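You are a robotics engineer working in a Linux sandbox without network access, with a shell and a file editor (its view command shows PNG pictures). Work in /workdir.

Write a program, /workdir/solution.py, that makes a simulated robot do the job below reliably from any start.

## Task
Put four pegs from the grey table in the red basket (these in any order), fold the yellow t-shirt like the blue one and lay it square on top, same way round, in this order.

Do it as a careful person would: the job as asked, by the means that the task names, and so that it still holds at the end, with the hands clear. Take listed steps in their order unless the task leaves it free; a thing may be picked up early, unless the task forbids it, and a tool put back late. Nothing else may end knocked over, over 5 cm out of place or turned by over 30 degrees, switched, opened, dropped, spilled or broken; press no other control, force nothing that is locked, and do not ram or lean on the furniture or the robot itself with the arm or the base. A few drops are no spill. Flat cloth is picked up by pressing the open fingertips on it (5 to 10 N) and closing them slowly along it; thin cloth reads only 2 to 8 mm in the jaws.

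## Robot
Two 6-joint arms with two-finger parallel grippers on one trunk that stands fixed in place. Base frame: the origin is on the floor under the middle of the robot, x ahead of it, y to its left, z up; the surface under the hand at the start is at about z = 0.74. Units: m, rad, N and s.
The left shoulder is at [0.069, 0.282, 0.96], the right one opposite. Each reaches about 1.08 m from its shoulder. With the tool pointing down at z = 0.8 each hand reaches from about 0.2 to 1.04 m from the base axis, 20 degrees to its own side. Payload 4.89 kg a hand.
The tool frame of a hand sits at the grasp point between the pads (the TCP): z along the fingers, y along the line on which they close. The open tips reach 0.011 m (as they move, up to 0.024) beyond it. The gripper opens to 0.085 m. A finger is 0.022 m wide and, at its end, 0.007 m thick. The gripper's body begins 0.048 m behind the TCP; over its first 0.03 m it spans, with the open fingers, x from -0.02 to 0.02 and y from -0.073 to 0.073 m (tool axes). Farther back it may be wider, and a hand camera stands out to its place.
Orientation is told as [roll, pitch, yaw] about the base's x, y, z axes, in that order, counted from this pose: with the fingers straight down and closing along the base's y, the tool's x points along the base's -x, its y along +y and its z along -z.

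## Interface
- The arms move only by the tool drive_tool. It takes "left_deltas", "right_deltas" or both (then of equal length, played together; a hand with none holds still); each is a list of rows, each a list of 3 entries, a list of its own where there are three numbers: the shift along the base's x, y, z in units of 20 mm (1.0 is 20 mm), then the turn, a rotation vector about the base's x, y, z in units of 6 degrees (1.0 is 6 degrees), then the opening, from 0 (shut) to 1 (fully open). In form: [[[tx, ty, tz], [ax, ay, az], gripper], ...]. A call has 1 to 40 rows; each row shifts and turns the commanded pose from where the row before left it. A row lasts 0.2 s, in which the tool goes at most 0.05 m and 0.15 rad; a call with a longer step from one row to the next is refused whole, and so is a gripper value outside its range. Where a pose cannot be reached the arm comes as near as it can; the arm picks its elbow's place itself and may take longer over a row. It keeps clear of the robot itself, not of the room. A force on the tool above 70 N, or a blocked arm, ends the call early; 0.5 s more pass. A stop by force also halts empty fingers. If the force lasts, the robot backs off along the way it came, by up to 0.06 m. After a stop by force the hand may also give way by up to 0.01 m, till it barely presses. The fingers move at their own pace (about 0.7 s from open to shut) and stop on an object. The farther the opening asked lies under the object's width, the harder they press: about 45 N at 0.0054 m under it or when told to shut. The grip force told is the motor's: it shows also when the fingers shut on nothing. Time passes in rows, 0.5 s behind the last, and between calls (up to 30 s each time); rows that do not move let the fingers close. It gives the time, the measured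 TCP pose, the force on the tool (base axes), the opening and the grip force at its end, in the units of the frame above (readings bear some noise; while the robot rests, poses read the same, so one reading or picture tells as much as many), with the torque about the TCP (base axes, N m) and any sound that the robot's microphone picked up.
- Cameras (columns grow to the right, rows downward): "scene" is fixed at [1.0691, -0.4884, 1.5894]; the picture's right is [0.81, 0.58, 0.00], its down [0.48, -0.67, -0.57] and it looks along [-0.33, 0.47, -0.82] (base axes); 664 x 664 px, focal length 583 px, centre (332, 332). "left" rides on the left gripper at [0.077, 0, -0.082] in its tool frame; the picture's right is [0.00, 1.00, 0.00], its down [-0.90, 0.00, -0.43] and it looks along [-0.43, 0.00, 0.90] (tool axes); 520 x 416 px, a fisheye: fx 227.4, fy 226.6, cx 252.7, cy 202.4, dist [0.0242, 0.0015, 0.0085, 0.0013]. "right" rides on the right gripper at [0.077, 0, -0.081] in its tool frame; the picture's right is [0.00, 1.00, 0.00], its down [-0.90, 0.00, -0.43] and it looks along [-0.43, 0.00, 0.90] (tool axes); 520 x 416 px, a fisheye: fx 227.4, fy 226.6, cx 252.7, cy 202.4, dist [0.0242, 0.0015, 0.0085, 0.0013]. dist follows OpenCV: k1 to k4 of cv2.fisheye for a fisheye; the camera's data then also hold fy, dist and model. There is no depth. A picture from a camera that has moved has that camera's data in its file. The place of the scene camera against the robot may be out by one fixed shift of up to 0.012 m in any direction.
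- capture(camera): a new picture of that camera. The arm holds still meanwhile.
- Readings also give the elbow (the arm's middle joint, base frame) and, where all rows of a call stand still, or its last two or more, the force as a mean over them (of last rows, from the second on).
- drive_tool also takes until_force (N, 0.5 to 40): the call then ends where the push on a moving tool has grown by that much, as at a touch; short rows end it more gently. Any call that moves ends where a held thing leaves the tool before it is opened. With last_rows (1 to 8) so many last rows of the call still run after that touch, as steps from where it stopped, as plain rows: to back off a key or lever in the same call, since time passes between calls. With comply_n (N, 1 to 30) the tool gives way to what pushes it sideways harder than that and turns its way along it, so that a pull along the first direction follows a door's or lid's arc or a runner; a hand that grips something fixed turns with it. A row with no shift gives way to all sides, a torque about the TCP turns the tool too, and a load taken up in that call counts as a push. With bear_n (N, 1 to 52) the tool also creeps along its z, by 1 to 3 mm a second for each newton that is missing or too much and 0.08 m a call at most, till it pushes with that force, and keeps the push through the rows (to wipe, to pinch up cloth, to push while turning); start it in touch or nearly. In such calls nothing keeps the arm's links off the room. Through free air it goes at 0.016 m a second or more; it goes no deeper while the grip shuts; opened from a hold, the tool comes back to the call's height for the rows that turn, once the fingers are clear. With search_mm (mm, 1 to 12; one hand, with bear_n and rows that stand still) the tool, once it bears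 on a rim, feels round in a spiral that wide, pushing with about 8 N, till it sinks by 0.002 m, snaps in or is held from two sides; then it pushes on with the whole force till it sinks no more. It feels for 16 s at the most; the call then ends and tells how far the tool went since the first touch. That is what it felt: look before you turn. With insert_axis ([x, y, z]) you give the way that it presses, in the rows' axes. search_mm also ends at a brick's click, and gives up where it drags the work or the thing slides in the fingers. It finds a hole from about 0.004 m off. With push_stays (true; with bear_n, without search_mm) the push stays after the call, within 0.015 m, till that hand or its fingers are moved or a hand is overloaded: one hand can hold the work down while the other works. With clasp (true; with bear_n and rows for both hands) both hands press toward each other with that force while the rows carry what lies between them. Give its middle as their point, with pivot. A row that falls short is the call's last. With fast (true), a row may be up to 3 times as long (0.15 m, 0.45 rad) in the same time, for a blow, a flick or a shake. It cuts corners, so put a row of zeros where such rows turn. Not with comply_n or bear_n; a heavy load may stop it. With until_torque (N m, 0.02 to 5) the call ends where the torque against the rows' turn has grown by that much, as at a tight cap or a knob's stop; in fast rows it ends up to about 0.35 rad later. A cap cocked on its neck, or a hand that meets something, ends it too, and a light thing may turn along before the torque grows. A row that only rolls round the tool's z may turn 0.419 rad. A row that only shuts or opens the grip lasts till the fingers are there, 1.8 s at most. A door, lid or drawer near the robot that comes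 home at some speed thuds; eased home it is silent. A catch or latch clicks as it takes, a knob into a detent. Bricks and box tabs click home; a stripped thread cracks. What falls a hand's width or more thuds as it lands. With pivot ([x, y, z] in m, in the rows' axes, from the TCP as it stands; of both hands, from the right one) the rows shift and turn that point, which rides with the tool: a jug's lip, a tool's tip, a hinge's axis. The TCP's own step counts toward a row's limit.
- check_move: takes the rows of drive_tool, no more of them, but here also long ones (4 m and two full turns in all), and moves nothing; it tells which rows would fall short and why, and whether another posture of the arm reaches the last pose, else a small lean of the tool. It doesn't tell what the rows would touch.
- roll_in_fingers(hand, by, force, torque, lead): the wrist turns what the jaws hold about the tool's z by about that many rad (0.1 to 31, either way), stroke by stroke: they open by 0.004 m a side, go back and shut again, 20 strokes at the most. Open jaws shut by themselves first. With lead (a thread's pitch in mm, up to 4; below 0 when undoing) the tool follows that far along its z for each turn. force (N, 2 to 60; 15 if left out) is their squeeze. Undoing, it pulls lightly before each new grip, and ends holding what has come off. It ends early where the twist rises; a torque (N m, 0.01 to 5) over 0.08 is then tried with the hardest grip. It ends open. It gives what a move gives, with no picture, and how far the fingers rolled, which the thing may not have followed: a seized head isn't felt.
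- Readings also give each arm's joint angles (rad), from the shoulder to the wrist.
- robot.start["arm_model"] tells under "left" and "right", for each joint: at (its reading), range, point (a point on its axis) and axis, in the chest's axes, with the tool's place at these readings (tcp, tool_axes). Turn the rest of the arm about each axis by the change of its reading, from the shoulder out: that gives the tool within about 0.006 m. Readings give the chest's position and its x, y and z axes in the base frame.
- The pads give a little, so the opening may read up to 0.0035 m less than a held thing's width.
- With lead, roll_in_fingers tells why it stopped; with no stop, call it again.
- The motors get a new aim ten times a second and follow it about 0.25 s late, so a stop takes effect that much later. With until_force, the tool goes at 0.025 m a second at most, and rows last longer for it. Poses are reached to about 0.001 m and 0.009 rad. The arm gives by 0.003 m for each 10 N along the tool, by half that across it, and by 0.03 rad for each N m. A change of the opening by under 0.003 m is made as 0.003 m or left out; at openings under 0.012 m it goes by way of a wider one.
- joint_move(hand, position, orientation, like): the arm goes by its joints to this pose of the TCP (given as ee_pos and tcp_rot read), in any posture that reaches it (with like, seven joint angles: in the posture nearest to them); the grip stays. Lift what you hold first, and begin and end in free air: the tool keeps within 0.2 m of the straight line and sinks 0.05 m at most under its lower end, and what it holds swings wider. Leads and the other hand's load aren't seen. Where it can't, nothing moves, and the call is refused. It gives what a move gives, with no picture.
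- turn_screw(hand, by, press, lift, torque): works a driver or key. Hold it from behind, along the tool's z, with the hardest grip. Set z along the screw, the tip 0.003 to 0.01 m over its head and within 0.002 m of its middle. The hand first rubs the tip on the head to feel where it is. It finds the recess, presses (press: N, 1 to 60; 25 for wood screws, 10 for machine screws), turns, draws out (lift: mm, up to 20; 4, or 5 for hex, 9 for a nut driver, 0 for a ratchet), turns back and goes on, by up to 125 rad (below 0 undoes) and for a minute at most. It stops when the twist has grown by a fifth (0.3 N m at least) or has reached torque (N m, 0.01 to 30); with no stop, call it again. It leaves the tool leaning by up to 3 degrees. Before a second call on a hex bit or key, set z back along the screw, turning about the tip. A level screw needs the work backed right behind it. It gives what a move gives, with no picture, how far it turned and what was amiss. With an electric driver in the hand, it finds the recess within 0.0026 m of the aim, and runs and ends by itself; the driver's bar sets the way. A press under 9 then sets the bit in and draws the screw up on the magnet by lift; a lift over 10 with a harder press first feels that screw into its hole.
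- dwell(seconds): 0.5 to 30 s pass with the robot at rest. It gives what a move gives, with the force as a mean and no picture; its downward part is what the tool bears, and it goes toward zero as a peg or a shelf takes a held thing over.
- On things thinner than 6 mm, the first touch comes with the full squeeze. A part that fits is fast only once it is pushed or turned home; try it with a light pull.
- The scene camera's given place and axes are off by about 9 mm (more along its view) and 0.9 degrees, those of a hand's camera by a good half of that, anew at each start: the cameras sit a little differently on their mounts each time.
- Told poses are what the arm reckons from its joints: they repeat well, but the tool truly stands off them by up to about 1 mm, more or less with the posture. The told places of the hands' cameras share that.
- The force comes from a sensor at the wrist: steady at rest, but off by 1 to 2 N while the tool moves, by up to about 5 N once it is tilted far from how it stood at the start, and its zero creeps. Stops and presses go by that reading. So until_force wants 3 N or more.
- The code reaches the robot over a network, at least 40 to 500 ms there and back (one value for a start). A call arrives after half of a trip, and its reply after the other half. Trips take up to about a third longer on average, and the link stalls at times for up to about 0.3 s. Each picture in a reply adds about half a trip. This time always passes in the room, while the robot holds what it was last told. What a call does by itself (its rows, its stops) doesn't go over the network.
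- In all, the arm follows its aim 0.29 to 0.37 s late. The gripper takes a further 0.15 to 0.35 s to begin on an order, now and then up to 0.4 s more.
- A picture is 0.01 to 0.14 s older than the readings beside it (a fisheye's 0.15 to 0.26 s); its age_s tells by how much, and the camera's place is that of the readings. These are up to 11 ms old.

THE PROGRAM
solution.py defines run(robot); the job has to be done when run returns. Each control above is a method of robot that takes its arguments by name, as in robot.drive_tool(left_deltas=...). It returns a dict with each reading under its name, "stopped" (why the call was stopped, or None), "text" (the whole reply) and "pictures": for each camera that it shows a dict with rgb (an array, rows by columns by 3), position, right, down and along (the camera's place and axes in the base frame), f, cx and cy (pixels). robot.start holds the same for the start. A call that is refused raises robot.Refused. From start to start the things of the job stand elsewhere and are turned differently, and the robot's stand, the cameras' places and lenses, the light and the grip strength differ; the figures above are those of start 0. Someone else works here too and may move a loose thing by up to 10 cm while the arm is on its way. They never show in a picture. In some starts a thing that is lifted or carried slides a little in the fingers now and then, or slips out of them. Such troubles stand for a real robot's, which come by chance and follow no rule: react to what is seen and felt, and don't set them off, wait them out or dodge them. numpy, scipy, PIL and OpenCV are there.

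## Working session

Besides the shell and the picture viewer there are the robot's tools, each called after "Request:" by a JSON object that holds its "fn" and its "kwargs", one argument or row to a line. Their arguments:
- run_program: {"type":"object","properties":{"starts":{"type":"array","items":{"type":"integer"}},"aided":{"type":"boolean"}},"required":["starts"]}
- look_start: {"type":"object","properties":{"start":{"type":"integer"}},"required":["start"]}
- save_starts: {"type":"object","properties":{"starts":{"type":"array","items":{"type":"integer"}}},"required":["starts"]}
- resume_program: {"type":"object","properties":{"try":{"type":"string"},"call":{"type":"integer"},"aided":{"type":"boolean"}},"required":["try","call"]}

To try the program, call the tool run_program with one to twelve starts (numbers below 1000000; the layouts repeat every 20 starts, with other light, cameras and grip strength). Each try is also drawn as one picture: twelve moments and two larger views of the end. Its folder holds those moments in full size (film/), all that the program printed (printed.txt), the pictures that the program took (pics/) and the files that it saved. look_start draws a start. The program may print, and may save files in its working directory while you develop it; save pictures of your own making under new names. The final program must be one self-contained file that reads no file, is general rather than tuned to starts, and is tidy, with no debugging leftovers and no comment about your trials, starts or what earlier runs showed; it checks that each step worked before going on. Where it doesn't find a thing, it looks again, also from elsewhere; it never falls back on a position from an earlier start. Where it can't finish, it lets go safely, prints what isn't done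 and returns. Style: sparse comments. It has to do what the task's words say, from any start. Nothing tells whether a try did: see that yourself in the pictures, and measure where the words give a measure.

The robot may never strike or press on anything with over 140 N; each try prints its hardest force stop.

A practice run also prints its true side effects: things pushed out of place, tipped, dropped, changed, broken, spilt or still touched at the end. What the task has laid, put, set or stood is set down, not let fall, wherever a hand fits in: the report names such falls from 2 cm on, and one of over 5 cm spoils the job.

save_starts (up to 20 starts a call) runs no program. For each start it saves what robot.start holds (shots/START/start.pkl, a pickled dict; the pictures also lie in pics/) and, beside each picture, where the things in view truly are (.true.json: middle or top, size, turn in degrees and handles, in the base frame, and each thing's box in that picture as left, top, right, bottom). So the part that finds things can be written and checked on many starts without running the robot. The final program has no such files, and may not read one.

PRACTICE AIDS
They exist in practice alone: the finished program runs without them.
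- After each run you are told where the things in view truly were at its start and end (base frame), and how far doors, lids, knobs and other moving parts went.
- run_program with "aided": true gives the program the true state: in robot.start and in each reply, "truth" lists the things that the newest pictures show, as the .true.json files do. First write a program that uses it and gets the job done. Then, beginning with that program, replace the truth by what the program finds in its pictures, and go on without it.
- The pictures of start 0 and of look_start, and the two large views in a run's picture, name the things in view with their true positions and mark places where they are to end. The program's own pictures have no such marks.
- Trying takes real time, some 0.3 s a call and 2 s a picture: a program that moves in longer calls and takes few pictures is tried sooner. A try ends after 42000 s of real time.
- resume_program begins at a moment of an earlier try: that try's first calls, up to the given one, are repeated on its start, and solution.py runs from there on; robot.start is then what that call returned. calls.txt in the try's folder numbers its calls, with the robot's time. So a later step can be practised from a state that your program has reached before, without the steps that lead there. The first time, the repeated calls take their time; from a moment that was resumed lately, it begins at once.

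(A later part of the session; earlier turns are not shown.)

```bash
cd /workdir && cat dev/main.py
```

```text
"""Puts the pegs in the basket, folds the yellow t-shirt and lays it on the blue one."""
from collections import namedtuple
from contextlib import suppress
from itertools import combinations, islice

import cv2
import numpy as np
from scipy import ndimage
from scipy.optimize import least_squares, minimize_scalar
from scipy.spatial import cKDTree
from scipy.spatial.transform import Rotation

HANDS = ("left", "right")
SIDE = {"left": 1, "right": -1}
TABLE = 0.74
CLEAR = TABLE + 0.12  # finger ends at this height pass over everything on the table
WORKSPACE = (0.5, 1.15, -0.6, 0.6)
OPEN = 0.085
MM = 0.001
UP = np.array([0.0, 0.0, 1.0])
DOWN = np.diag([-1.0, 1.0, -1.0])
TINT_LIMIT = {"yellow": 0.3, "red": 0.28, "deep red": 0.28, "blue": 0.22, "purple": 0.2}


class Unfinished(Exception):
    """A step cannot be completed."""


class Interrupted(Unfinished):
    """A move ended early."""


# ---------------------------------------------------------------- geometry

def flat(degrees):
    return np.array([np.cos(np.radians(degrees)), np.sin(np.radians(degrees))])


def bearing(direction):
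    return np.degrees(np.arctan2(direction[1], direction[0]))


def wrap(degrees, period=360):
    return (degrees + period / 2) % period - period / 2


def pose(xy, z, yaw=0.0, lean=(0.0, 0.0), gap=OPEN):
    """Place of the finger ends, yaw, lean (degrees toward x and y) and opening."""
    return np.array([*xy, z, yaw, *lean, gap], float)


def shifted(p, xy=(0.0, 0.0), z=0.0, gap=None):
    return pose(p[:2] + xy, p[2] + z, p[3], p[4:6], p[6] if gap is None else gap)


def swing(lean):
    return Rotation.from_rotvec(np.radians([lean[1], -lean[0], 0.0])).as_matrix()


def tool_axes(p):
    return swing(p[4:6]) @ Rotation.from_euler("z", p[3], degrees=True).as_matrix() @ DOWN


def yaw_and_lean(axes):
    fingers = axes[:, 2]
    lean = np.degrees(np.arccos(np.clip(-fingers[2], -1, 1))) * flat(bearing(fingers))
    return bearing((swing(lean).T @ axes @ DOWN)[:, 0]), lean


def overhang(gap):
    """How far the finger ends reach beyond the TCP."""
    return np.interp(gap, [0.02, 0.04, 0.06, OPEN], [0.024, 0.0225, 0.019, 0.011])


def tcp(p):
    return p[:3] - overhang(p[6]) * tool_axes(p)[:, 2]


class Frame:
    """Level axes: u along the heading, v to its left. Size is the extent along both."""

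    def __init__(self, origin, heading, size=(0.0, 0.0), top=TABLE):
        self.origin, self.heading = np.array(origin, float), wrap(heading)
        self.size, self.top = np.array(size, float), top
        self.axes = np.array([flat(heading), flat(heading + 90)])

    def local(self, points):
        return (points - self.origin) @ self.axes.T

    def world(self, u, v):
        return self.origin + np.array([u, v]) @ self.axes

    def outside(self, points):
        """Distance of points beyond the rectangle, negative within it."""
        return np.max(np.abs(self.local(points)) - self.size / 2, axis=-1)


def rectangle(points, near=0.0):
    """Smallest rectangle round the points, headed within 45 degrees of `near`."""
    angle = cv2.minAreaRect((points / MM).astype(np.float32))[2]
    frame = Frame((0, 0), near + wrap(angle - near, 90))
    low, high = np.percentile(frame.local(points), [0.2, 99.8], axis=0)
    return Frame(frame.world(*(low + high) / 2), frame.heading, high - low + MM)


# ---------------------------------------------------------------- pictures

def window(centre, half):
    return centre[0] - half, centre[0] + half, centre[1] - half, centre[1] + half


def cells(box, z):
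    x, y = np.meshgrid(np.arange(box[0], box[1], MM), np.arange(box[2], box[3], MM), indexing="ij")
    return np.stack([x, y, np.full_like(x, z)], -1)


def white_balanced(rgb):
    rgb = rgb.astype(np.float32)
    brightest = rgb.max(2)
    greys = rgb[(rgb.min(2) > 0.72 * brightest) & (brightest > 70) & (brightest < 250)]
    if len(greys) < 1000:
        return rgb
    return rgb / np.median(greys / greys.mean(1, keepdims=True), axis=0)


class Picture:
    def __init__(self, shot, mount):
        self.shot = shot
        self.position, self.axes = self.seat(mount)
        red, green, blue = np.moveaxis(white_balanced(shot["rgb"]), 2, 0)
        level = np.maximum.reduce([red, green, blue]) + 15
        self.layers = {"yellow": (np.minimum(red, green) - blue) / level,
                       "red": (red - np.maximum(green, blue)) / level,
                       "deep red": (red - 1.8 * np.maximum(green, blue)) / level,
                       "blue": np.minimum(blue - green, 2 * (green - red)) / level,
                       "purple": np.minimum(blue - green, 3 * (red - green)) / level,
                       "shade": np.log(level)}

    def seat(self, mount):
        """The camera's place and axes, corrected by a shift and a turn on its mount."""
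        told = np.array([self.shot["right"], self.shot["down"], self.shot["along"]]).T
        return self.shot["position"] + told @ mount[:3], told @ Rotation.from_rotvec(mount[3:]).as_matrix()

    def plan(self, layer, box, z):
        """A layer of the picture laid out on a level plane, NaN where it isn't seen."""
        shot = self.shot
        x, y, depth = np.moveaxis((cells(box, z) - self.position) @ self.axes, -1, 0)
        if shot.get("model") == "fisheye":
            radius = np.hypot(x, y) + 1e-9
            angle = np.arctan2(radius, depth)
            scale = angle * np.polyval([*shot["dist"][::-1], 1], angle ** 2) / radius
            hidden = (angle > 1.02) | (y * scale > 0.11)  # rim of the lens, own fingers
        else:
            scale, hidden = 1 / np.maximum(depth, MM), depth < MM
        column = shot["cx"] - 0.5 + shot["f"] * scale * x
        row = shot["cy"] - 0.5 + shot.get("fy", shot["f"]) * scale * y
        values = cv2.remap(self.layers[layer], column.astype(np.float32), row.astype(np.float32),
                           cv2.INTER_LINEAR, borderValue=np.nan)
        return np.where(hidden, np.nan, values)


def label(tint, colour):
    mask = ndimage.binary_opening(np.nan_to_num(tint) > TINT_LIMIT[colour], np.ones((3, 3)))
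    labels, _ = ndimage.label(ndimage.binary_fill_holes(mask))
    areas = np.bincount(labels.ravel())
    areas[0] = 0
    return labels, areas


def patches(pictures, colour, box, z, least):
    """Patches that have the colour in all pictures that see them, largest first, as points."""
    tint = np.fmin.reduce([picture.plan(colour, box, z) for picture in pictures])
    labels, areas = label(tint, colour)
    return [np.argwhere(labels == k) * MM + (box[0], box[2])
            for k in np.argsort(-areas) if areas[k] * MM ** 2 >= least]


def nearest_patch(pictures, colour, centre, half, z):
    found = patches(pictures, colour, window(centre, half), z, 0.005)
    return min(found, key=lambda points: np.linalg.norm(points.mean(0) - centre), default=None)


def fit_mounts(shots, box, z):
    """Mount errors of both hand cameras that make all views of a flat yellow outline agree."""
    views = []
    for hand, shot in shots:
        picture = Picture(shot, np.zeros(6))
        tint = picture.plan("yellow", box, z)
        labels, areas = label(tint, "yellow")
        mask = labels == np.argmax(areas)
        depth = ndimage.gaussian_filter(ndimage.distance_transform_edt(mask)
                                        - ndimage.distance_transform_edt(~mask), 1.5)
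        room = ndimage.distance_transform_edt(np.pad(np.isfinite(tint), 1))[1:-1, 1:-1]
        edge = np.argwhere(mask & (np.abs(depth) < 1) & (room > 10))[::7]
        views.append((6 * HANDS.index(hand), picture, edge, depth, room))

    def recast(points, old, new):
        rays = (np.c_[points, np.full(len(points), z)] - old[0]) @ old[1] @ new[1].T
        return new[0][:2] + rays[:, :2] * (z - new[0][2]) / rays[:, 2:]

    def seen_by(a, b, edge, mounts):
        (i, first, *_), (j, second, *_) = a, b
        points = recast(edge * MM + (box[0], box[2]), (first.position, first.axes), first.seat(mounts[i:i + 6]))
        points = recast(points, second.seat(mounts[j:j + 6]), (second.position, second.axes))
        return ((points - (box[0], box[2])) / MM).T

    pairs = [(a, b, a[2][b[4][tuple(a[2].T)] > 25]) for a, b in combinations(views, 2)]

    def misfit(mounts):
        return np.concatenate([ndimage.map_coordinates(b[3], seen_by(a, b, edge, mounts), order=1, mode="nearest")
                               - a[3][tuple(edge.T)] for a, b, edge in pairs] + [mounts / 0.005])

    fit = least_squares(misfit, np.zeros(12), loss="soft_l1", x_scale=0.005, max_nfev=40)
    return dict(zip(HANDS, fit.x.reshape(2, 6))), np.percentile(np.abs(fit.fun), 85) * MM


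# ---------------------------------------------------------------- the robot

class Rig:
    def __init__(self, robot):
        self.robot = robot
        self.reading = robot.start
        self.aim = {hand: self.measured(hand) for hand in HANDS}
        self.mounts = {camera: np.zeros(6) for camera in (*HANDS, "scene")}

    def gap(self, hand):
        return self.reading[hand + "_finger_gap"]

    def push(self, hand):
        return self.reading[hand + "_ft_force"][2]

    def placement(self, hand):
        axes = Rotation.from_euler("xyz", self.reading[hand + "_tcp_rot"]).as_matrix() @ DOWN
        return np.array(self.reading[hand + "_ee_pos"], float), axes

    def measured(self, hand, gap=None):
        place, axes = self.placement(hand)
        gap = min(self.gap(hand), OPEN) if gap is None else gap
        ends = place + overhang(gap) * axes[:, 2]
        return pose(ends[:2], ends[2], *yaw_and_lean(axes), gap)

    def rows(self, hand, poses, most=(0.049, 8.4)):
        (place, axes), rows = self.placement(hand), []
        for p in poses:
            steps = tcp(p) - place, Rotation.from_matrix(tool_axes(p) @ axes.T).as_rotvec(degrees=True)
            if len(poses) > 1 and (np.linalg.norm(steps[0]) > most[0] or np.linalg.norm(steps[1]) > most[1]): note(self, "odd CLIPPED", steps)  #dev
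            shift, turn = (step * limit / max(np.linalg.norm(step), limit) for step, limit in zip(steps, most))
            rows.append([(shift / 0.02).tolist(), (turn / 6).tolist(), float(np.clip(p[6] / OPEN, 0, 1))])
            place, axes = place + shift, Rotation.from_rotvec(turn, degrees=True).as_matrix() @ axes
        return rows

    def play(self, tracks, **options):
        """Runs one pose a row. Returns False where a guarded move ended at a touch."""
        for start in range(0, len(next(iter(tracks.values()))), 40):
            part = {hand: track[start:start + 40] for hand, track in tracks.items()}
            self.reading = self.robot.drive_tool(**{hand + "_deltas": self.rows(hand, track)
                                                    for hand, track in part.items()}, **options)
            stopped = self.reading["stopped"]
            note(self, "odd", {k: v for k, v in self.reading.items() if "reach" in k or (k == "stopped" and v and "as was asked" not in v)}, only=True)  #dev
            for hand, track in part.items():
                there = self.measured(hand, track[-1][6])
                there[3] = track[-1][3] + wrap(there[3] - track[-1][3])
                astray = np.linalg.norm(there[:3] - track[-1][:3]) > 0.012
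                self.aim[hand] = there if stopped or astray else track[-1]
            if stopped and "until_force" in options:
                return False
            if stopped:
                raise Interrupted(stopped)
        return True

    def move(self, ways, step=0.04, **options):
        """Takes each hand along straight lines through its pose or list of poses."""
        ways = {hand: [self.aim[hand], *np.atleast_2d(way)] for hand, way in ways.items()}
        tracks = {hand: [] for hand in ways}
        for k in range(1, len(next(iter(ways.values())))):
            legs = [way[k] - way[k - 1] for way in ways.values()]
            count = max(max(np.linalg.norm(leg[:3]) / step, np.hypot(abs(leg[3]), np.linalg.norm(leg[4:6])) / 7)
                        for leg in legs)
            for hand, way in ways.items():
                tracks[hand] += list(np.linspace(way[k - 1], way[k], int(count) + 2)[1:])
        return self.play(tracks, **options)

    def travel(self, goals):
        """Goes up, across and down."""
        def high(p):
            return shifted(p, z=max(CLEAR - p[2], 0))
        self.move({hand: [high(self.aim[hand]), high(goal), goal] for hand, goal in goals.items()})

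    def rest(self, *hands):
        away = {hand: pose((0.58, SIDE[hand] * 0.48), TABLE + 0.26) for hand in hands or HANDS}
        away = {hand: p for hand, p in away.items() if not np.allclose(p, self.aim[hand])}
        if away:
            self.travel(away)

    def reaches(self, hand, p, margin=0.012):
        outward = flat(bearing(p[:2] - (0.06, SIDE[hand] * 0.42)))
        rows = self.rows(hand, [shifted(p, margin * outward)], most=(2, 180))
        reply = self.robot.check_move(**{hand + "_deltas": rows})
        return not any("fall short" in key for key in reply)

    def shot(self, camera):
        return self.robot.capture(camera=camera)["pictures"][camera]

    def picture(self, camera):
        return Picture(self.shot(camera), self.mounts[camera])


def viewpoint(xy, yaw=0.0, height=0.24, gap=OPEN):
    """The pose that has the hand's camera above a place."""
    return pose(xy + 0.07 * flat(yaw), TABLE + height, yaw, gap=gap)


def lookouts(rig):
    """Pictures of the table from one place after another."""
    rig.rest()
    yield rig.picture("scene")
    for x, lean in ((0.76, 0), (0.9, 25)):
        rig.travel({hand: pose((x, SIDE[hand] * 0.28), TABLE + 0.24, lean=(lean, 0)) for hand in HANDS})
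        for hand in HANDS:
            yield rig.picture(hand)


def spot(rig, colour, name, height):
    """Rough place of a large thing."""
    for picture in lookouts(rig):
        for points in patches([picture], colour, WORKSPACE, TABLE + height, 0.003):
            if 0.08 < np.ptp(points, axis=0).max() < 0.65:
                return (points.min(0) + points.max(0)) / 2
    raise Unfinished(f"the {name} was not found")


def calibrate(rig):
    for _ in range(3):
        centre, shots = spot(rig, "yellow", "yellow t-shirt", 0), []
        for ahead, aside, yaw, height in ((0.0, 0.16, -80, 0.2), (-0.03, 0.14, 0, 0.27), (0.0, 0.15, 90, 0.22)):
            rig.travel({hand: pose(centre + (ahead, s * aside), TABLE + height, s * yaw) for hand, s in SIDE.items()})
            shots += [(hand, rig.shot(hand)) for hand in HANDS]
        mounts, misfit = fit_mounts(shots, window(centre, 0.3), TABLE + 0.003)
        note(rig, "calibrated", (misfit, {h: np.round(m, 4) for h, m in mounts.items()}))  #dev
        if misfit < 0.002:
            rig.mounts.update(mounts)
            return


def measure_block(rig, colour, centre):
    """Outline, its height and a picture of a raised thing from two views, or None where they disagree."""
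    hand, pictures = "left" if centre[1] > 0 else "right", []
    for aside in (0, 0.05, -0.05):
        rig.travel({hand: viewpoint(centre + (0, aside))})
        pictures = [*pictures[-1:], rig.picture(hand)]
        points = nearest_patch(pictures[-1:], colour, centre, 0.2, TABLE + 0.04)
        if points is None:
            return None
        centre = (points.min(0) + points.max(0)) / 2
    base, z = (pictures[1].position - pictures[0].position)[:2], TABLE + 0.04
    for _ in range(3):
        outlines = [nearest_patch([picture], colour, centre, 0.17, z) for picture in pictures]
        if any(points is None for points in outlines):
            return None
        first, second = (rectangle(points) for points in outlines)
        parallax = (first.origin - second.origin) @ base / (base @ base)
        z += np.clip((pictures[0].position[2] - z) * parallax / (1 + parallax), -0.03, 0.03)
    note(rig, colour, (first.origin, second.origin, first.heading, first.size, second.size, z))  #dev
    if np.linalg.norm(first.origin - second.origin) < 0.005 and TABLE < z < TABLE + 0.09 and first.size.max() < 0.3:
        return np.vstack(outlines), z, pictures[0]
    return None


def in_place(picture, block, colour):
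    """Whether a picture shows the thing's colour, and no bare table, where it was measured."""
    box = window(block.origin, 0.12)
    beyond = block.outside(cells(box, 0)[..., :2])
    tints = {name: picture.plan(name, box, block.top) for name in ("red", "blue", "yellow", "purple", "shade")}
    table = (np.abs(tints["red"]) < 0.2) & (tints["shade"] > 4.6) & (tints["purple"] < 0.05)
    table &= (tints["blue"] < 0.1) & (tints["yellow"] < 0.2)
    note(None, "in place", (colour, np.sum((tints[colour] > TINT_LIMIT[colour]) & (beyond < 0)), np.sum(table & (beyond < -0.012))))  #dev
    return np.sum((tints[colour] > TINT_LIMIT[colour]) & (beyond < 0)) > 1500 and np.sum(table & (beyond < -0.012)) < 300


# ---------------------------------------------------------------- pegs

PEG_GAP = 0.036
PEG_MIDDLE = TABLE + 0.011
PEG_PLACES = (0.016, -0.016, 0.012, -0.012)  # across the basket, two layers of two


def long_axis(points):
    return wrap(bearing(np.linalg.eigh(np.cov(points.T))[1][:, 1]), 180)


def split_pegs(points):
    """Frames of the pegs in a patch; a broad patch is two pegs side by side."""
    frame = Frame(points.mean(0), long_axis(points))
    low, high = np.percentile(frame.local(points), [1, 99], axis=0)
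    if len(points) * MM ** 2 < 0.0024 or (high - low)[1] < 0.036:
        return [Frame(frame.world(*(low + high) / 2), frame.heading, high - low)]
    best = None
    for angle in range(0, 180, 30):
        group = (points - frame.origin) @ flat(angle) > 0
        for _ in range(8):
            lines = [Frame(part.mean(0), long_axis(part)) for part in (points[group], points[~group])]
            aside = np.array([np.abs(line.local(points)[:, 1]) for line in lines])
            nearer = aside[0] < aside[1]
            if not 0.2 < nearer.mean() < 0.8:
                break
            group = nearer
        if best is None or aside.min(0).mean() < best[0]:
            best = aside.min(0).mean(), lines
    return best[1]


def red_around(picture, points):
    """The share of red in what surrounds a patch, other pegs left out."""
    box = window(points.mean(0), 0.08)
    red, purple = (picture.plan(colour, box, PEG_MIDDLE) for colour in ("red", "purple"))
    distance = cKDTree(points).query(cells(box, 0)[..., :2], distance_upper_bound=0.01)[0]
    ring = red[(distance < 0.01) & ~ndimage.binary_dilation(~(purple < 0.1), iterations=3)]
    return np.mean(ring > 0.15) if len(ring) else 1.0


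def loose_pegs(picture, box):
    return [peg for points in patches([picture], "purple", box, PEG_MIDDLE, 0.0004)
            if red_around(picture, points) < 0.85 for peg in split_pegs(points)]


def next_peg(rig, box, skip):
    for picture in islice(lookouts(rig), skip, None):
        pegs = loose_pegs(picture, box)
        if pegs:
            return max(pegs, key=lambda peg: peg.origin[1])
    return None


def find_basket(rig):
    for _ in range(3):
        block = measure_block(rig, "red", spot(rig, "deep red", "basket", 0.04))
        if block:
            basket = rectangle(block[0], long_axis(block[0]))
            return Frame(basket.origin, basket.heading, basket.size, block[1])
    raise Unfinished("the basket could not be measured")


def basket_pose(hand, basket, count, tilt):
    """Over a place in the basket, leaning so that the knuckles clear the rim."""
    outward = bearing(basket.origin - (0.06, SIDE[hand] * 0.42))
    yaw = outward + wrap(basket.heading - outward, 180)
    aside = PEG_PLACES[count]
    return pose(basket.world(0, aside), basket.top + 0.025, yaw,
                tilt * flat(yaw) + 550 * aside * basket.axes[1], gap=0)


def grasp_pose(rig, hand, peg, basket, tilts):
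    """The most upright pose over the peg that the arm reaches, and its tilt along the peg."""
    outward = bearing(peg.origin - (0.06, SIDE[hand] * 0.42))
    yaw = outward + wrap(peg.heading - outward, 180)
    across = flat(yaw + 90)
    crowded = sum(s for s in (1, -1) if basket.outside(peg.origin + s * 0.04 * across) < 0)
    for roll in (12 * crowded, *(np.sign(across @ flat(outward)) * np.array([12, 24]))):
        for tilt in tilts:
            p = pose(peg.origin, TABLE, yaw, tilt * flat(yaw) + roll * across, PEG_GAP)
            if rig.reaches(hand, p):
                return p, tilt
    raise Unfinished("a peg is out of reach")


def backed_off(p, distance, gap):
    ends = p[:3] - distance * tool_axes(p)[:, 2]
    return pose(ends[:2], ends[2], p[3], p[4:6], gap)


def lower_to_touch(rig, hand, z):
    p = rig.aim[hand]
    touched = not rig.move({hand: shifted(p, z=z - p[2])}, step=0.003, until_force=4)
    note(rig, "touch", touched)  #dev
    return touched


def pick_peg(rig, hand, peg, basket, tilts):
    """Returns the tilt at which the peg is held, or None."""
    grasp, tilt = grasp_pose(rig, hand, peg, basket, tilts)
    for _ in range(4):
        rig.travel({hand: backed_off(grasp, 0.135, 0.06)})
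        pegs = loose_pegs(rig.picture(hand), window(peg.origin, 0.17))
        if not pegs:
            return None
        expected, peg = peg, min(pegs, key=lambda other: np.linalg.norm(other.origin - peg.origin))
        note(rig, "peg", (peg.origin, peg.heading, peg.size))  #dev
        turn = wrap(peg.heading - expected.heading, 180)
        if np.linalg.norm(peg.origin - expected.origin) < 0.012 and abs(turn) < 10:
            grasp = pose(peg.origin, TABLE, grasp[3] + turn, grasp[4:6], PEG_GAP)
            break
        grasp, tilt = grasp_pose(rig, hand, peg, basket, tilts)
    else:
        return None
    rig.move({hand: [shifted(grasp, z=0.065), shifted(grasp, z=0.055)]})
    if not lower_to_touch(rig, hand, TABLE - 0.012):
        return None
    ready = shifted(rig.aim[hand], z=0.004)
    rig.play({hand: [ready, shifted(ready, gap=0), shifted(ready, gap=0)]})
    rig.move({hand: shifted(rig.aim[hand], z=basket.top + 0.025 - ready[2])}, step=0.02)
    note(rig, "picked", tilt)  #dev
    return tilt if 0.01 < rig.gap(hand) < 0.032 else None


def let_go(rig, hand):
    p = shifted(rig.aim[hand], z=MM, gap=min(rig.gap(hand) + 0.009, OPEN))
    rig.play({hand: [p, p, p]})
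    rig.move({hand: [shifted(p, z=0.02), shifted(p, z=max(CLEAR - p[2], 0.03))]}, step=0.02)


def bare_place(picture, near):
    """The free piece of table that is nearest to a place."""
    box = window(near, 0.2)
    taken = np.any([~(picture.plan(colour, box, TABLE) < limit / 2) for colour, limit in TINT_LIMIT.items()], axis=0)
    room = ndimage.distance_transform_edt(~ndimage.binary_opening(taken, np.ones((5, 5)))) * MM
    places = cells(box, 0)[..., :2].reshape(-1, 2)
    return places[np.argmax(np.minimum(room.ravel(), 0.05) - 0.1 * np.linalg.norm(places - near, axis=1))]


def hand_on(rig, hand, tilt):
    """Sets the held peg down where the other hand can reach it."""
    near = np.array([0.72, -SIDE[hand] * 0.12])
    yaw = bearing(near - (0.06, SIDE[hand] * 0.42))
    rig.travel({hand: pose(near, TABLE + 0.24, yaw, 20 * flat(yaw), gap=0)})
    place = bare_place(rig.picture(hand), near)
    rig.travel({hand: pose(place, TABLE + 0.05, yaw, tilt * flat(yaw), gap=0)})
    lower_to_touch(rig, hand, TABLE - 0.012)
    let_go(rig, hand)


def set_in_basket(rig, hand, basket, count, tilt):
    """Returns False, the peg still in hand, where the basket isn't as expected."""
    over = basket_pose(hand, basket, count, tilt)
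    rig.move({hand: over}, step=0.035)
    if not in_place(rig.picture(hand), basket, "red"):
        return False
    for along in (0, -0.012, 0.012):
        rig.move({hand: shifted(over, along * basket.axes[0])})
        touched = lower_to_touch(rig, hand, TABLE - 0.01)
        if rig.gap(hand) < 0.01:
            raise Interrupted("the peg slipped")
        if touched and rig.aim[hand][2] < basket.top - 0.008:
            let_go(rig, hand)
            return True
        rig.move({hand: shifted(rig.aim[hand], z=over[2] - rig.aim[hand][2])})
    return False


def refind_basket(rig, hand, basket):
    """Looks for the basket from high up, with a peg in hand."""
    rig.travel({hand: pose(rig.aim[hand][:2] - 0.06 * flat(rig.aim[hand][3]), TABLE + 0.25,
                           rig.aim[hand][3], 22 * flat(rig.aim[hand][3]), gap=0)})
    for camera in (hand, "scene"):
        points = nearest_patch([rig.picture(camera)], "red", basket.origin, 0.22, basket.top)
        frame = None if points is None else rectangle(points, basket.heading)
        if frame and np.abs(frame.size - basket.size).max() < 0.04:
            return Frame(frame.origin, frame.heading, basket.size, basket.top)
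    raise Unfinished("the basket was lost from sight")


def move_peg(rig, peg, basket, count):
    """Returns whether the peg went in, and the basket as last seen."""
    hand = "left" if peg.origin[1] > -0.05 else "right"
    rig.rest(*(other for other in HANDS if other != hand))
    tilts = [tilt for tilt in (0, 12, 22, 30) if rig.reaches(hand, basket_pose(hand, basket, count, tilt))]
    try:
        tilt = pick_peg(rig, hand, peg, basket, tilts or (12, 22, 30))
        if tilt is None:
            let_go(rig, hand)
            return False, basket
        for _ in range(3):
            if not rig.reaches(hand, basket_pose(hand, basket, count, tilt)):
                break
            if set_in_basket(rig, hand, basket, count, tilt):
                return True, basket
            basket = refind_basket(rig, hand, basket)
        hand_on(rig, hand, tilt)
        return False, basket
    except Interrupted:
        carrying = rig.aim[hand][6] == 0
        if carrying and rig.gap(hand) > 0.01:
            lower_to_touch(rig, hand, TABLE - 0.012)
        went_in = carrying and basket.outside(rig.aim[hand][:2]) < -0.02
        let_go(rig, hand)
        return went_in, find_basket(rig)


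def clear_pegs(rig):
    basket, count, went_in = find_basket(rig), 0, True
    for _ in range(14):
        peg = next_peg(rig, WORKSPACE if count < 4 else window(basket.origin, 0.16), skip=int(not went_in))
        if peg is None:
            if count < 4:
                print(f"Only {count} pegs were seen to go in, but no other lies on the table.")
            return
        went_in, basket = move_peg(rig, peg, basket, count % 4)
        count += went_in
    raise Unfinished("a peg is still on the table")
```

```bash
cd /workdir && cat dev/cloth.py
```

```text
# ---------------------------------------------------------------- cloth

# Where the outer finger comes down, the bearing from the cloth out to it, the hand's yaw and lean,
# its opening, its outward lean when open and when shut, and whether the outer finger scoops under.
Grip = namedtuple("Grip", "outer outward yaw lean span tuck scoop")

# Released cloth unrolls past the fingers, so it is let go this far short of where it belongs.
HEM_SHORT, COLLAR_SHORT, FOLD_SHORT = -0.002, 0.008, -0.003
CUFF_SHORT = {1: 0.022, -1: 0.014}  # by side: the second sleeve comes to lie on the first
CUFF_HEIGHT = {1: 0.016, -1: 0.022}
COLLAR_ASIDE = 0.006  # the upper half settles toward the side that was folded last
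COLLAR_DRAW, CARRY_SPAN, CARRY_TUCK = 1.0, 0.045, (7, 45)


def mirror_frame(points, headings):
    """The frame about whose u axis the outline is most nearly symmetric."""
    centre, tree = points.mean(0), cKDTree(points)

    def lopsidedness(heading):
        frame = Frame(centre, heading)
        return tree.query(centre + (frame.local(points[::41]) * (1, -1)) @ frame.axes)[0].mean()

    rough = min(headings, key=lopsidedness)
    return Frame(centre, minimize_scalar(lopsidedness, bounds=(rough - 4, rough + 4), method="bounded").x)


def extreme(local, axis, sign, at, width=0.004):
    """How far the outline goes along one axis where the other coordinate is `at`."""
    offset = np.abs(local[:, 1 - axis] - at)
    return np.percentile(sign * local[offset < offset.min() + width, axis], 99.8)


def rim(points):
    return points[cKDTree(points).query(points, k=5)[0][:, -1] > 1.2 * MM]


def follow(shirt, before, after, side):
    """The t-shirt's frame after it has slid, judged by the edge on the side that was left alone."""
    edge, tree = shirt.local(rim(before)), cKDTree(rim(after))
    edge = edge[side * edge[:, 1] > 0.055][::3]
    corners = [points[np.argmax(shirt.local(points) @ (-1, side * 0.5))] for points in (before, after)]

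    def moved(change):
        return Frame(shirt.origin + change[:2] * MM, shirt.heading + change[2])

    fit = least_squares(lambda change: tree.query(moved(change).origin + edge @ moved(change).axes)[0] / MM,
                        [*(corners[1] - corners[0]) / MM, 0], loss="cauchy")
    return moved(fit.x)


def spine(points, heading):
    """The frame along the middle of the folded strip."""
    frame = Frame(points.mean(0), heading)
    local = frame.local(points)
    hem, neck = (frame.world(u, (extreme(local, 1, 1, u, 0.02) - extreme(local, 1, -1, u, 0.02)) / 2)
                 for u in (local[:, 0].min() + 0.04, local[:, 0].max() - 0.06))
    return Frame((hem + neck) / 2, bearing(neck - hem))


def toward_collar(points, picture, z):
    """The rectangle round a folded t-shirt, headed toward the edge with the most seams near its middle."""
    low, high = points.min(0) - 0.01, points.max(0) + 0.01
    shade = ndimage.gaussian_filter(np.nan_to_num(picture.plan("shade", (low[0], high[0], low[1], high[1]), z)), 1)
    inside = np.zeros(shade.shape, bool)
    inside[tuple(np.round((points - low) / MM).astype(int).T)] = True
    inside = ndimage.binary_erosion(inside, iterations=6)
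    dips = (ndimage.grey_closing(shade, size=(7, 7)) - shade) * inside
    seams = np.argwhere(dips > np.percentile(dips[inside], 90)) * MM + low

    def seams_at_front(frame):
        u, v = frame.local(seams).T
        return np.sum((u > frame.size[0] / 2 - 0.046) & (np.abs(v) < 0.045))

    first = rectangle(points).heading
    note(None, "seams", [seams_at_front(rectangle(points, first + turn)) for turn in range(0, 360, 90)])  #dev
    return max((rectangle(points, first + turn) for turn in range(0, 360, 90)), key=seams_at_front)


def folded_frame(points, picture, z):
    """A folded t-shirt's frame, squared to its sides and its fold and headed toward its collar."""
    frame = toward_collar(points, picture, z)
    local, places = frame.local(points), np.linspace(-0.05, 0.05, 9)
    edges = (1, 1), (1, -1), (0, -1)
    slopes = [(2 * axis - 1) * sign * np.polyfit(places, [extreme(local, axis, sign, at) for at in places], 1)[0]
              for axis, sign in edges]
    frame = Frame(frame.origin, frame.heading + np.degrees(np.mean(slopes)))
    local = frame.local(points)
    left, right, fold = (np.mean([extreme(local, axis, sign, at) for at in places]) for axis, sign in edges)
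    top = np.percentile(local[:, 0], 99.5)
    note(None, "bundle", (frame.world((top - fold) / 2, (left - right) / 2), frame.heading, np.degrees(slopes), top + fold, left + right))  #dev
    return Frame(frame.world((top - fold) / 2, (left - right) / 2), frame.heading, (top + fold, left + right))


def find_pile(rig):
    for _ in range(3):
        block = measure_block(rig, "blue", spot(rig, "blue", "blue t-shirt", 0.03))
        if block:
            points, z, picture = block
            pile = folded_frame(points, picture, z)
            return Frame(pile.origin, pile.heading, pile.size, z + 0.009)  # its rounded rim shows lower than its top
    raise Unfinished("the pile could not be measured")


def look_at_shirt(rig, centre, height):
    """The t-shirt's outline as points, seen by both hands from above, and one of the pictures."""
    for _ in range(3):
        rig.travel({hand: viewpoint(centre + (0, 0.075 * s), 90 * s) for hand, s in SIDE.items()})
        pictures = [rig.picture(hand) for hand in HANDS]
        found = patches(pictures, "yellow", window(centre, 0.33), TABLE + height, 0.01)
        if found and np.linalg.norm(found[0].mean(0) - centre) < 0.06:
            return found[0], pictures[0]
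        centre = found[0].mean(0) if found else spot(rig, "yellow", "yellow t-shirt", height)
    raise Unfinished("the yellow t-shirt could not be measured")


def holding(rig, hands):
    return all(rig.gap(hand) > MM for hand in hands)


def pinch(rig, grips, lift=0.004):
    """Presses open fingers on the cloth and shuts them, the inner one standing still."""
    level = {hand: TABLE + (0 if grip.scoop else 0.0015) for hand, grip in grips.items()}

    def at(hand, opening, up=0.0):
        grip, out = grips[hand], flat(grips[hand].outward)
        gap, tuck = opening * grip.span, np.interp(opening, (0, 1), grip.tuck[::-1])
        up += grip.scoop * (max(gap, 0.006) + 0.007) * np.sin(np.radians(tuck))
        p = pose(grip.outer - grip.span * np.cos(np.radians(grip.tuck[0])) * out, level[hand] + up,
                 grip.yaw, grip.lean - tuck * out, gap)
        axes = tool_axes(p)
        p[:3] += axes[:, 1] * np.sign(axes[:2, 1] @ out) * max(gap, 0.004) / 2 + UP * 0.011 * abs(axes[2, 0])
        return p

    for hand, grip in grips.items():
        for more in (0, 5, 10, 15):
            grips[hand] = grip._replace(lean=grip.lean + more * flat(grip.yaw))
            if rig.reaches(hand, at(hand, 1), margin=0):
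                break
            note(rig, "odd LEANING MORE", hand)  #dev
        else:
            raise Unfinished("the t-shirt is out of reach")
    rig.travel({hand: backed_off(at(hand, 1, 0.02), 0.04, grip.span) for hand, grip in grips.items()})
    idle = {hand: rig.push(hand) for hand in grips}
    rig.play({hand: [at(hand, 1, up) for up in (0.028, 0.014, 0.006, 0.002, 0, 0)] for hand in grips})
    for _ in range(6):
        missing = {hand: 7 - (rig.push(hand) - idle[hand]) for hand in grips}
        note(rig, "press", {hand: round(level[hand] - TABLE, 4) for hand in grips})  #dev
        if all(abs(force) < 2.5 for force in missing.values()):
            break
        for hand in grips:
            level[hand] -= np.clip(missing[hand] * 0.0003, -0.004, 0.004)
        rig.play({hand: [at(hand, 1)] for hand in grips})
    openings = np.linspace(1, 0, int(max(grip.span for grip in grips.values()) / 0.005) + 1)[1:]
    rig.play({hand: [*(at(hand, opening) for opening in openings), at(hand, 0), at(hand, 0, 0.002), at(hand, 0, lift)]
              for hand in grips})
    note(rig, "pinched", {hand: rig.reading[hand + "_grasp_force"] for hand in grips})  #dev


def arch(rig, ends, rows):
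    """Carries the pinched cloth along an arch to the end poses."""
    phase = np.linspace(0, np.pi, rows + 1)[1:]
    tracks = {}
    for hand, end in ends.items():
        start = rig.aim[hand]
        track = np.linspace(start, end, rows + 1)[1:]
        track[:, :3] = start[:3] + np.outer((1 - np.cos(phase)) / 2, (end - start)[:3])
        track[:, 2] += 0.4 * np.linalg.norm((end - start)[:2]) * np.sin(phase)
        tracks[hand] = list(track)
    rig.play(tracks)
    note(rig, "turned")  #dev


def release(rig, onward, gap):
    """Opens and draws each hand off the edge of the cloth in its onward direction."""
    path = ((0.5, 0), (1, 0), (1.5, 0), (2, 0), (8, 2), (18, 8), (24, 25), (26, 50), (26, 80))
    rig.play({hand: [shifted(rig.aim[hand], ahead * MM * way, up * MM, gap) for ahead, up in path]
              for hand, way in onward.items()})


def turn_over(rig, grips, landing, rows):
    """Pinches a flap and turns it over to the poses that `landing` gives for the pinched places.

    Where a hand misses or loses the flap, it is laid back and let go, and False is returned.
    """
    pinched = None
    with suppress(Interrupted):
        pinch(rig, grips)
        if holding(rig, grips):
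            pinched = {hand: shifted(rig.aim[hand], z=0.006) for hand in grips}
            arch(rig, {hand: landing(hand, rig.measured(hand)[:2]) for hand in grips}, rows)
            if holding(rig, grips):
                return True
    note(rig, "odd MISSED")  #dev
    if pinched:
        arch(rig, pinched, rows)
    release(rig, {hand: flat(grip.outward) for hand, grip in grips.items()}, 0.028)
    return False


def side_grips(shirt, points, side, half):
    """Grips on the hem's corner and on the cuff of one side, or None for one that is folded in."""
    local, heading, hem_grip, cuff_grip = shirt.local(points), shirt.heading, None, None
    hem, neck = np.percentile(local[:, 0], [0.3, 99.9])
    note(None, "side", (side, shirt.origin, heading, hem, neck, [round(extreme(local, 1, side, u), 3) for u in hem + np.array([0.02, 0.08, 0.14, 0.2, 0.25, 0.3])]))  #dev
    width = extreme(local, 1, side, hem + 0.019)
    if width > half + 0.025:
        hem_grip = Grip(shirt.world(hem + 0.019, side * (width + MM)), heading + 90 * side,
                        heading, 5 * flat(heading), 0.032, (5, 5), False)
    upper = local[local[:, 0] > (hem + neck) / 2]
    corner, width = upper[np.argmax(side * upper[:, 1])] * (1, side)
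    if width > half + 0.025:
        places = corner - np.linspace(0.012, 0.05, 6)
        cuff = np.polyfit(places, [extreme(local, 1, side, u, MM) for u in places], 1)
        yaw = heading + side * np.clip(np.degrees(np.arctan(cuff[0])), 0, 40)
        cuff_grip = Grip(shirt.world(corner - 0.025, side * (np.polyval(cuff, corner - 0.025) + 0.003)),
                         yaw + 90 * side, yaw, np.zeros(2), 0.021, (8, 22), True)
    return hem_grip, cuff_grip


def fold_side(rig, shirt, points, side, half):
    """Folds in what lies beyond the line `half` from the middle. Returns the new frame and outline."""
    cuff_hand, hem_hand = HANDS if side > 0 else HANDS[::-1]

    def landing(hand, held):
        u, v = shirt.local(held)
        if hand == hem_hand:
            return pose(shirt.world(u, side * (2 * half + HEM_SHORT) - v), TABLE + 0.016, shirt.heading, 45 * out, 0)
        yaw = 2 * shirt.heading - grips[hand].yaw
        return pose(shirt.world(u, side * (2 * half + CUFF_SHORT[side] + 0.012) - v), TABLE + 0.045, yaw, 19 * flat(yaw), 0)

    for attempt in range(4):
        grips = {hand: grip for hand, grip in zip((hem_hand, cuff_hand), side_grips(shirt, points, side, half)) if grip}
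        if not grips:
            return shirt, points
        if attempt == 3:
            break
        centre, out = points.mean(0), side * shirt.axes[1]
        aside = {hand: pose(centre + (-0.17, 0.37 * s), TABLE + 0.2) for hand, s in SIDE.items()}
        rig.travel({hand: pose(centre + (0, 0.17 * s), TABLE + 0.2) if hand in grips else aside[hand]
                    for hand, s in SIDE.items()})
        turned = turn_over(rig, grips, landing, 11)
        if turned and hem_hand in grips:
            release(rig, {hem_hand: -out}, 0.024)
        rig.move({hem_hand: aside[hem_hand]})
        if turned and cuff_hand in grips:
            over = rig.aim[cuff_hand]
            with suppress(Interrupted):
                rig.move({cuff_hand: shifted(over, -0.012 * out, TABLE + CUFF_HEIGHT[side] - over[2])}, step=0.01)
            release(rig, {cuff_hand: -1.4 * flat(over[3] + 90 * side)}, 0.028)
        rig.move({cuff_hand: pose(centre + (-0.03, 0.17 * side), TABLE + 0.18)})
        before, points = points, look_at_shirt(rig, centre, 0.005)[0]
        shirt = follow(shirt, before, points, -side)
    raise Unfinished("a side of the t-shirt would not stay folded")


def fold_in_half(rig, points, heading):
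    """Brings the shoulders down to the hem. Returns the bundle's frame."""
    length = np.ptp(points @ flat(heading))

    def landing(hand, held):
        u, v = strip.local(held)
        axes = swing(35 * strip.axes[0]) @ tool_axes(rig.aim[hand])
        return pose(strip.world(hem + neck - u + COLLAR_SHORT, v + COLLAR_ASIDE), TABLE + 0.03, *yaw_and_lean(axes), 0)

    for _ in range(3):
        strip, grips = spine(points, heading), {}
        local = strip.local(points)
        hem, neck = np.percentile(local[:, 0], [0.3, 99.95])
        note(rig, "half", (strip.origin, strip.heading, strip.origin[0] + hem, strip.origin[0] + neck, [(round(extreme(local, 1, 1, u), 3), round(extreme(local, 1, -1, u), 3)) for u in np.linspace(hem + 0.02, neck - 0.04, 5)]))  #dev
        for hand, s in SIDE.items():
            v, yaw = s * (extreme(local, 1, s, neck - 0.05, 0.015) - 0.012), strip.heading - 60 * s
            grips[hand] = Grip(strip.world(extreme(local, 0, 1, v) + 0.006, v), yaw + 90 * s,
                               yaw, 27 * flat(yaw), 0.034, (5, 5), False)
        rig.travel({hand: pose(points.mean(0) + (0, 0.15 * s), TABLE + 0.2, -20 * s) for hand, s in SIDE.items()})
        if turn_over(rig, grips, landing, 16):
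            release(rig, dict.fromkeys(HANDS, -COLLAR_DRAW * strip.axes[0]), 0.025)
        centre = strip.world(hem + length / 4, 0)
        rig.move({hand: pose(centre + (0, 0.16 * s), TABLE + 0.2, -20 * s) for hand, s in SIDE.items()})
        points, picture = look_at_shirt(rig, centre, 0.012)
        if np.ptp(points @ flat(heading)) < 0.65 * length:
            return folded_frame(points, picture, TABLE + 0.012)
    raise Unfinished("the t-shirt would not stay folded in half")


def fold_shirt(rig, pile):
    points = look_at_shirt(rig, spot(rig, "yellow", "yellow t-shirt", 0), 0.003)[0]
    shirt = mirror_frame(points, range(-90, 90, 6))
    local = shirt.local(points)
    if local[np.argmax(np.abs(local[:, 1])), 0] < 0:
        shirt = Frame(shirt.origin, shirt.heading + 180)
    for side in (1, -1):
        shirt, points = fold_side(rig, shirt, points, side, pile.size[1] / 2 - MM)
    return fold_in_half(rig, points, shirt.heading)


def slide(rig, bundle, shift, turn):
    """Presses the open fingers on the folded t-shirt, and shifts and turns it where it lies."""
    yaw = wrap(bundle.heading + 90 + turn / 2, 180) - turn / 2
    rig.rest("left")
    rig.travel({"right": pose(bundle.origin, bundle.top + 0.04, yaw)})
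    if lower_to_touch(rig, "right", bundle.top - 0.01):
        rig.move({"right": pose(bundle.origin + shift, rig.aim["right"][2], yaw + turn)}, step=0.01)
    note(rig, "swivelled", (yaw, turn))  #dev
    rig.move({"right": [shifted(rig.aim["right"], z=0.02), shifted(rig.aim["right"], z=0.1)]}, step=0.02)


def carry(rig, bundle, pile, wary):
    """Lifts the bundle by its fold and drapes it over the pile, collar first.

    Where a hand loses it, or the pile is no longer there, it is laid back and False is returned.
    """
    def hold(frame, hand, u, up, pitch):
        yaw = frame.heading - 90 * SIDE[hand]
        return pose(frame.world(u, held[hand][1]), frame.top + up, yaw, splay[hand] * flat(yaw) + pitch * frame.axes[0], 0)

    splay, grips = {"left": 25, "right": 11}, {}  # the hands lean apart
    for hand, s in SIDE.items():
        yaw = bundle.heading - 90 * s
        grips[hand] = Grip(bundle.world(-bundle.size[0] / 2 - 0.005, 0.048 * s), bundle.heading + 180,
                           yaw, splay[hand] * flat(yaw), CARRY_SPAN, CARRY_TUCK, True)
    rig.travel({hand: pose(bundle.world(-0.06, 0.15 * s), TABLE + 0.18, grips[hand].yaw) for hand, s in SIDE.items()})
    target, edge = bundle, pile.size[0] / 2
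    with suppress(Interrupted):
        pinch(rig, grips, lift=0.012)
    if holding(rig, HANDS) and all(rig.aim[hand][6] == 0 for hand in HANDS):
        held = {hand: bundle.local(rig.measured(hand)[:2]) for hand in HANDS}
        fold = np.mean([u for u, v in held.values()])
        with suppress(Interrupted):
            rig.move({hand: [*(hold(bundle, hand, fold + ahead, up, 45) for ahead, up in ((0.015, 0.08), (0.07, 0.15), (0.13, 0.21))),
                             hold(pile, hand, edge + 0.01, 0.17, 45)] for hand in HANDS}, step=0.027)
            note(rig, "hanging")  #dev
            if holding(rig, HANDS) and (in_place(rig.picture("right"), pile, "blue") or not wary):
                target = pile
        end = fold + FOLD_SHORT
        path = ((edge + 0.01, 0.17), (edge + 0.012, 0.115), (edge - 0.04, 0.11),
                (end + 0.042, 0.075), (end + 0.008, 0.04), (end, 0.019))
        with suppress(Interrupted):
            rig.move({hand: [hold(target, hand, u, up, 45) for u, up in path] for hand in HANDS}, step=0.025)
        note(rig, "laid")  #dev
    release(rig, dict.fromkeys(HANDS, -target.axes[0]), 0.036)
    rig.move({hand: shifted(rig.aim[hand], 0.08 * s * target.axes[1], 0.05) for hand, s in SIDE.items()})
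    return target is pile


def lay_on_pile(rig, bundle, pile):
    """Turns the bundle the pile's way round on the table and lays it on top. Returns the pile."""
    for attempt in range(5):
        turn = wrap(pile.heading - bundle.heading + 20) - 20
        if abs(turn) > 25:
            slide(rig, bundle, (0.02, 0), turn + 6 * np.sign(turn))
        elif carry(rig, bundle, pile, wary=attempt < 3):
            return pile
        pile = find_pile(rig)
        points, picture = look_at_shirt(rig, bundle.origin, 0.012)
        bundle = folded_frame(points, picture, TABLE + 0.012)
        if np.any(np.abs(bundle.size - pile.size) > 0.06):
            raise Unfinished("the folded t-shirt came apart")
    raise Unfinished("the folded t-shirt could not be carried to the pile")


def square_up(rig, pile):
    """Checks how the t-shirt lies on the pile and slides it where it is off."""
    rig.rest("left")
    for attempt in range(3):
        rig.travel({"right": viewpoint(pile.origin, height=0.28)})
        picture, z = rig.picture("right"), pile.top + 0.012
        points = nearest_patch([picture], "yellow", pile.origin, 0.25, z)
        if points is None:
            raise Unfinished("the t-shirt is not on the pile")
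        shirt = folded_frame(points, picture, z)
        low, high = np.percentile(pile.local(points), [0.1, 99.9], axis=0)
        beyond, turn = np.r_[-low, high] - np.tile(pile.size / 2, 2), wrap(pile.heading - shirt.heading)
        note(rig, "RESULT", (beyond, pile.local(shirt.origin), shirt.size, -turn, len(points) * MM ** 2 / (high - low).prod()))  #dev
        if np.abs(beyond).max() < 0.016 and abs(turn) < 5:
            return
        off = (low + high) / 2 @ pile.axes
        if attempt == 2 or abs(turn) > 45 or (np.linalg.norm(off) < 0.005 and abs(turn) < 3):
            break
        slide(rig, Frame(shirt.origin, shirt.heading, top=pile.top), -off * (1 + 0.006 / np.linalg.norm(off)), 1.5 * turn)
    raise Unfinished("the t-shirt lies on the pile, but not neatly")


# ---------------------------------------------------------------- the job

def stand_down(rig):
    """Sets down whatever is held and takes the hands away."""
    laden = [hand for hand in HANDS if rig.aim[hand][6] == 0 and holding(rig, [hand])]
    if laden:
        drop = max(rig.aim[hand][2] for hand in laden) - TABLE + 0.01
        rig.move({hand: shifted(rig.aim[hand], z=-drop) for hand in laden}, step=0.003, until_force=4)
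    for hand in laden:
        let_go(rig, hand)
    rig.rest()


def run(robot):
    vary(globals())  #dev
    rig = Rig(robot)
    to_do = ["putting the pegs in the basket", "folding the yellow t-shirt", "laying it square on the blue one"]
    try:
        calibrate(rig)
        clear_pegs(rig)
        to_do.pop(0)
        pile = find_pile(rig)
        bundle = fold_shirt(rig, pile)
        to_do.pop(0)
        square_up(rig, lay_on_pile(rig, bundle, pile))
    except (Unfinished, robot.Refused, ValueError, IndexError) as trouble:
        print(f"Not done: {'; '.join(to_do)} ({trouble}).")
    side_view(rig)  #dev
    with suppress(Unfinished, robot.Refused):
        stand_down(rig)
```

```bash
cd /workdir && cat dev/stage.py dev/res.py && ls runs | tail -24 && K=1.1 PER=5 python3 dev/stage.py 013 90,91,92,93,94,95,96,97,98,99 3
```

```text
# stage.py runprefix starts stages : stitched top views of the k-th look_at_shirt (0 spread,1 first side,2 strip,3 bundle,4 swivelled)
import sys,glob,os,json,re
argv=sys.argv
exec(open('/workdir/dev/main.py').read())
def load(f):
    p=json.load(open(f[:-4]+'.json')); p['rgb']=cv2.imread(f)[...,::-1].copy(); return p
def looks(d):
    fs=sorted(glob.glob(d+'/pics/*.png')); J=[json.load(open(f[:-4]+'.json')) for f in fs]
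    return [(a,b) for a,b,j,k in zip(fs,fs[1:],J,J[1:]) if a.endswith('left.png') and b.endswith('right.png') and abs(j['position'][1]-k['position'][1]-.136)<.03 and abs(j['position'][0]-k['position'][0])<.02 and int(os.path.basename(a)[:3])>int(os.environ.get("FROM",30))]
def mounts(d):
    m=re.search(r"'left': \((\[.*?\])\), 'right': \((\[.*?\])\)",open(d+'/log.txt').read()); return dict(left=np.array(eval(m[1])),right=np.array(eval(m[2])))
def stitched(d,pair,box,z):
    M=mounts(d); out=[]
    for f,h in zip(pair,HANDS):
        P=Picture(load(f),M[h]); rgb=white_balanced(P.shot['rgb']); P.layers.update(r=rgb[...,0],g=rgb[...,1],b=rgb[...,2]); im=np.dstack([P.plan(c,box,z) for c in'rgb'])
        out.append(im*200/np.nanpercentile(im[...,0],90))
    y=cells(box,0)[...,1]; mid=(load(pair[0])['position'][1]+load(pair[1])['position'][1])/2
    return np.clip(np.nan_to_num(np.where((y>mid)[...,None],out[0],out[1])),0,255).astype(np.uint8)
if __name__=='__main__':
    rows=[]; K=float(os.environ.get('K',.8))
    for k in map(int,argv[3].split(',')):
        row=[]
        for s in argv[2].split(','):
            d=f'/workdir/runs/{argv[1]}_start{s}'; L=looks(d); box=(.61,1.0 if k<3 else .83,-.15,.05) if k>1 else (.61,1.0,-.28,.18 if k==0 else .06)
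            im=stitched(d,L[min(k,len(L)-1)],box,.745 if k<3 else .755); im=cv2.resize(im[:,:round((box[3]-box[2])*1000)],None,fx=K,fy=K); cv2.putText(im,s,(2,12),0,.45,(255,0,0)); row.append(im)
        per=int(os.environ.get('PER',10)); rows+=[np.hstack(row[i:i+per]) for i in range(0,len(row),per)]
    W=max(r.shape[1] for r in rows); cv2.imwrite('/workdir/pics/a.png',np.vstack([np.pad(r,((0,0),(0,W-r.shape[1]),(0,0))) for r in rows])[...,::-1])
# res.py runprefix starts [k] : result views (close top view, side view) per start
import sys,glob,os,json
argv=sys.argv; sys.argv=['x']
exec(open('/workdir/dev/tv.py').read().split("if __name__")[0])
H=int(os.environ.get('H',290)); tiles=[]
for s in argv[2].split(','):
    fs=sorted(glob.glob(f'/workdir/runs/{argv[1]}_start{s}/pics/*.png'))
    J=[json.load(open(f[:-4]+'.json')) for f in fs]
    tops=[f for f,j in zip(fs,J) if f.endswith('right.png') and j['position'][2]>1.08 and j['position'][1]<-.3 and j['position'][0]>.65 and int(os.path.basename(f)[:3])>150 and abs(j['position'][2]-1.112)<.012]
    sides=[f for f,j in zip(fs,J) if f.endswith('left.png') and j['along'][1]<-.7]
    for k,f in enumerate(tops[:1] if len(argv)<4 else tops):
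        box=(.6,.84,-.49,-.25); res=.24/H; im=grid(top_view(load(f),.79,box,res),box,res); cv2.putText(im,f's{s}.{k}',(40,H-6),0,0.5,(0,255,0)); tiles.append(im)
    if len(argv)<4 and sides:
        p=load(sides[-1]); u=project(p,[[.715,-.36,.78]])[0]; im=cv2.getRectSubPix(p['rgb'],(90,150),tuple(map(float,u))); tiles[-1]=np.hstack([tiles[-1],cv2.resize(im,(int(H*.6),H),interpolation=cv2.INTER_CUBIC)])
per=int(os.environ.get('PER',3))
while len(tiles)%per: tiles.append(tiles[0]*0)
cv2.imwrite('/workdir/pics/a.png',np.vstack([np.hstack(tiles[i:i+per]) for i in range(0,len(tiles),per)])[...,::-1])
011_start66
011_start68
011_start70
011_start71
012_start80
012_start81
012_start82
012_start83
012_start84
012_start85
012_start86
012_start87
012_start88
012_start89
013_start90
013_start91
013_start92
013_start93
013_start94
013_start95
013_start96
013_start97
013_start98
013_start99
```

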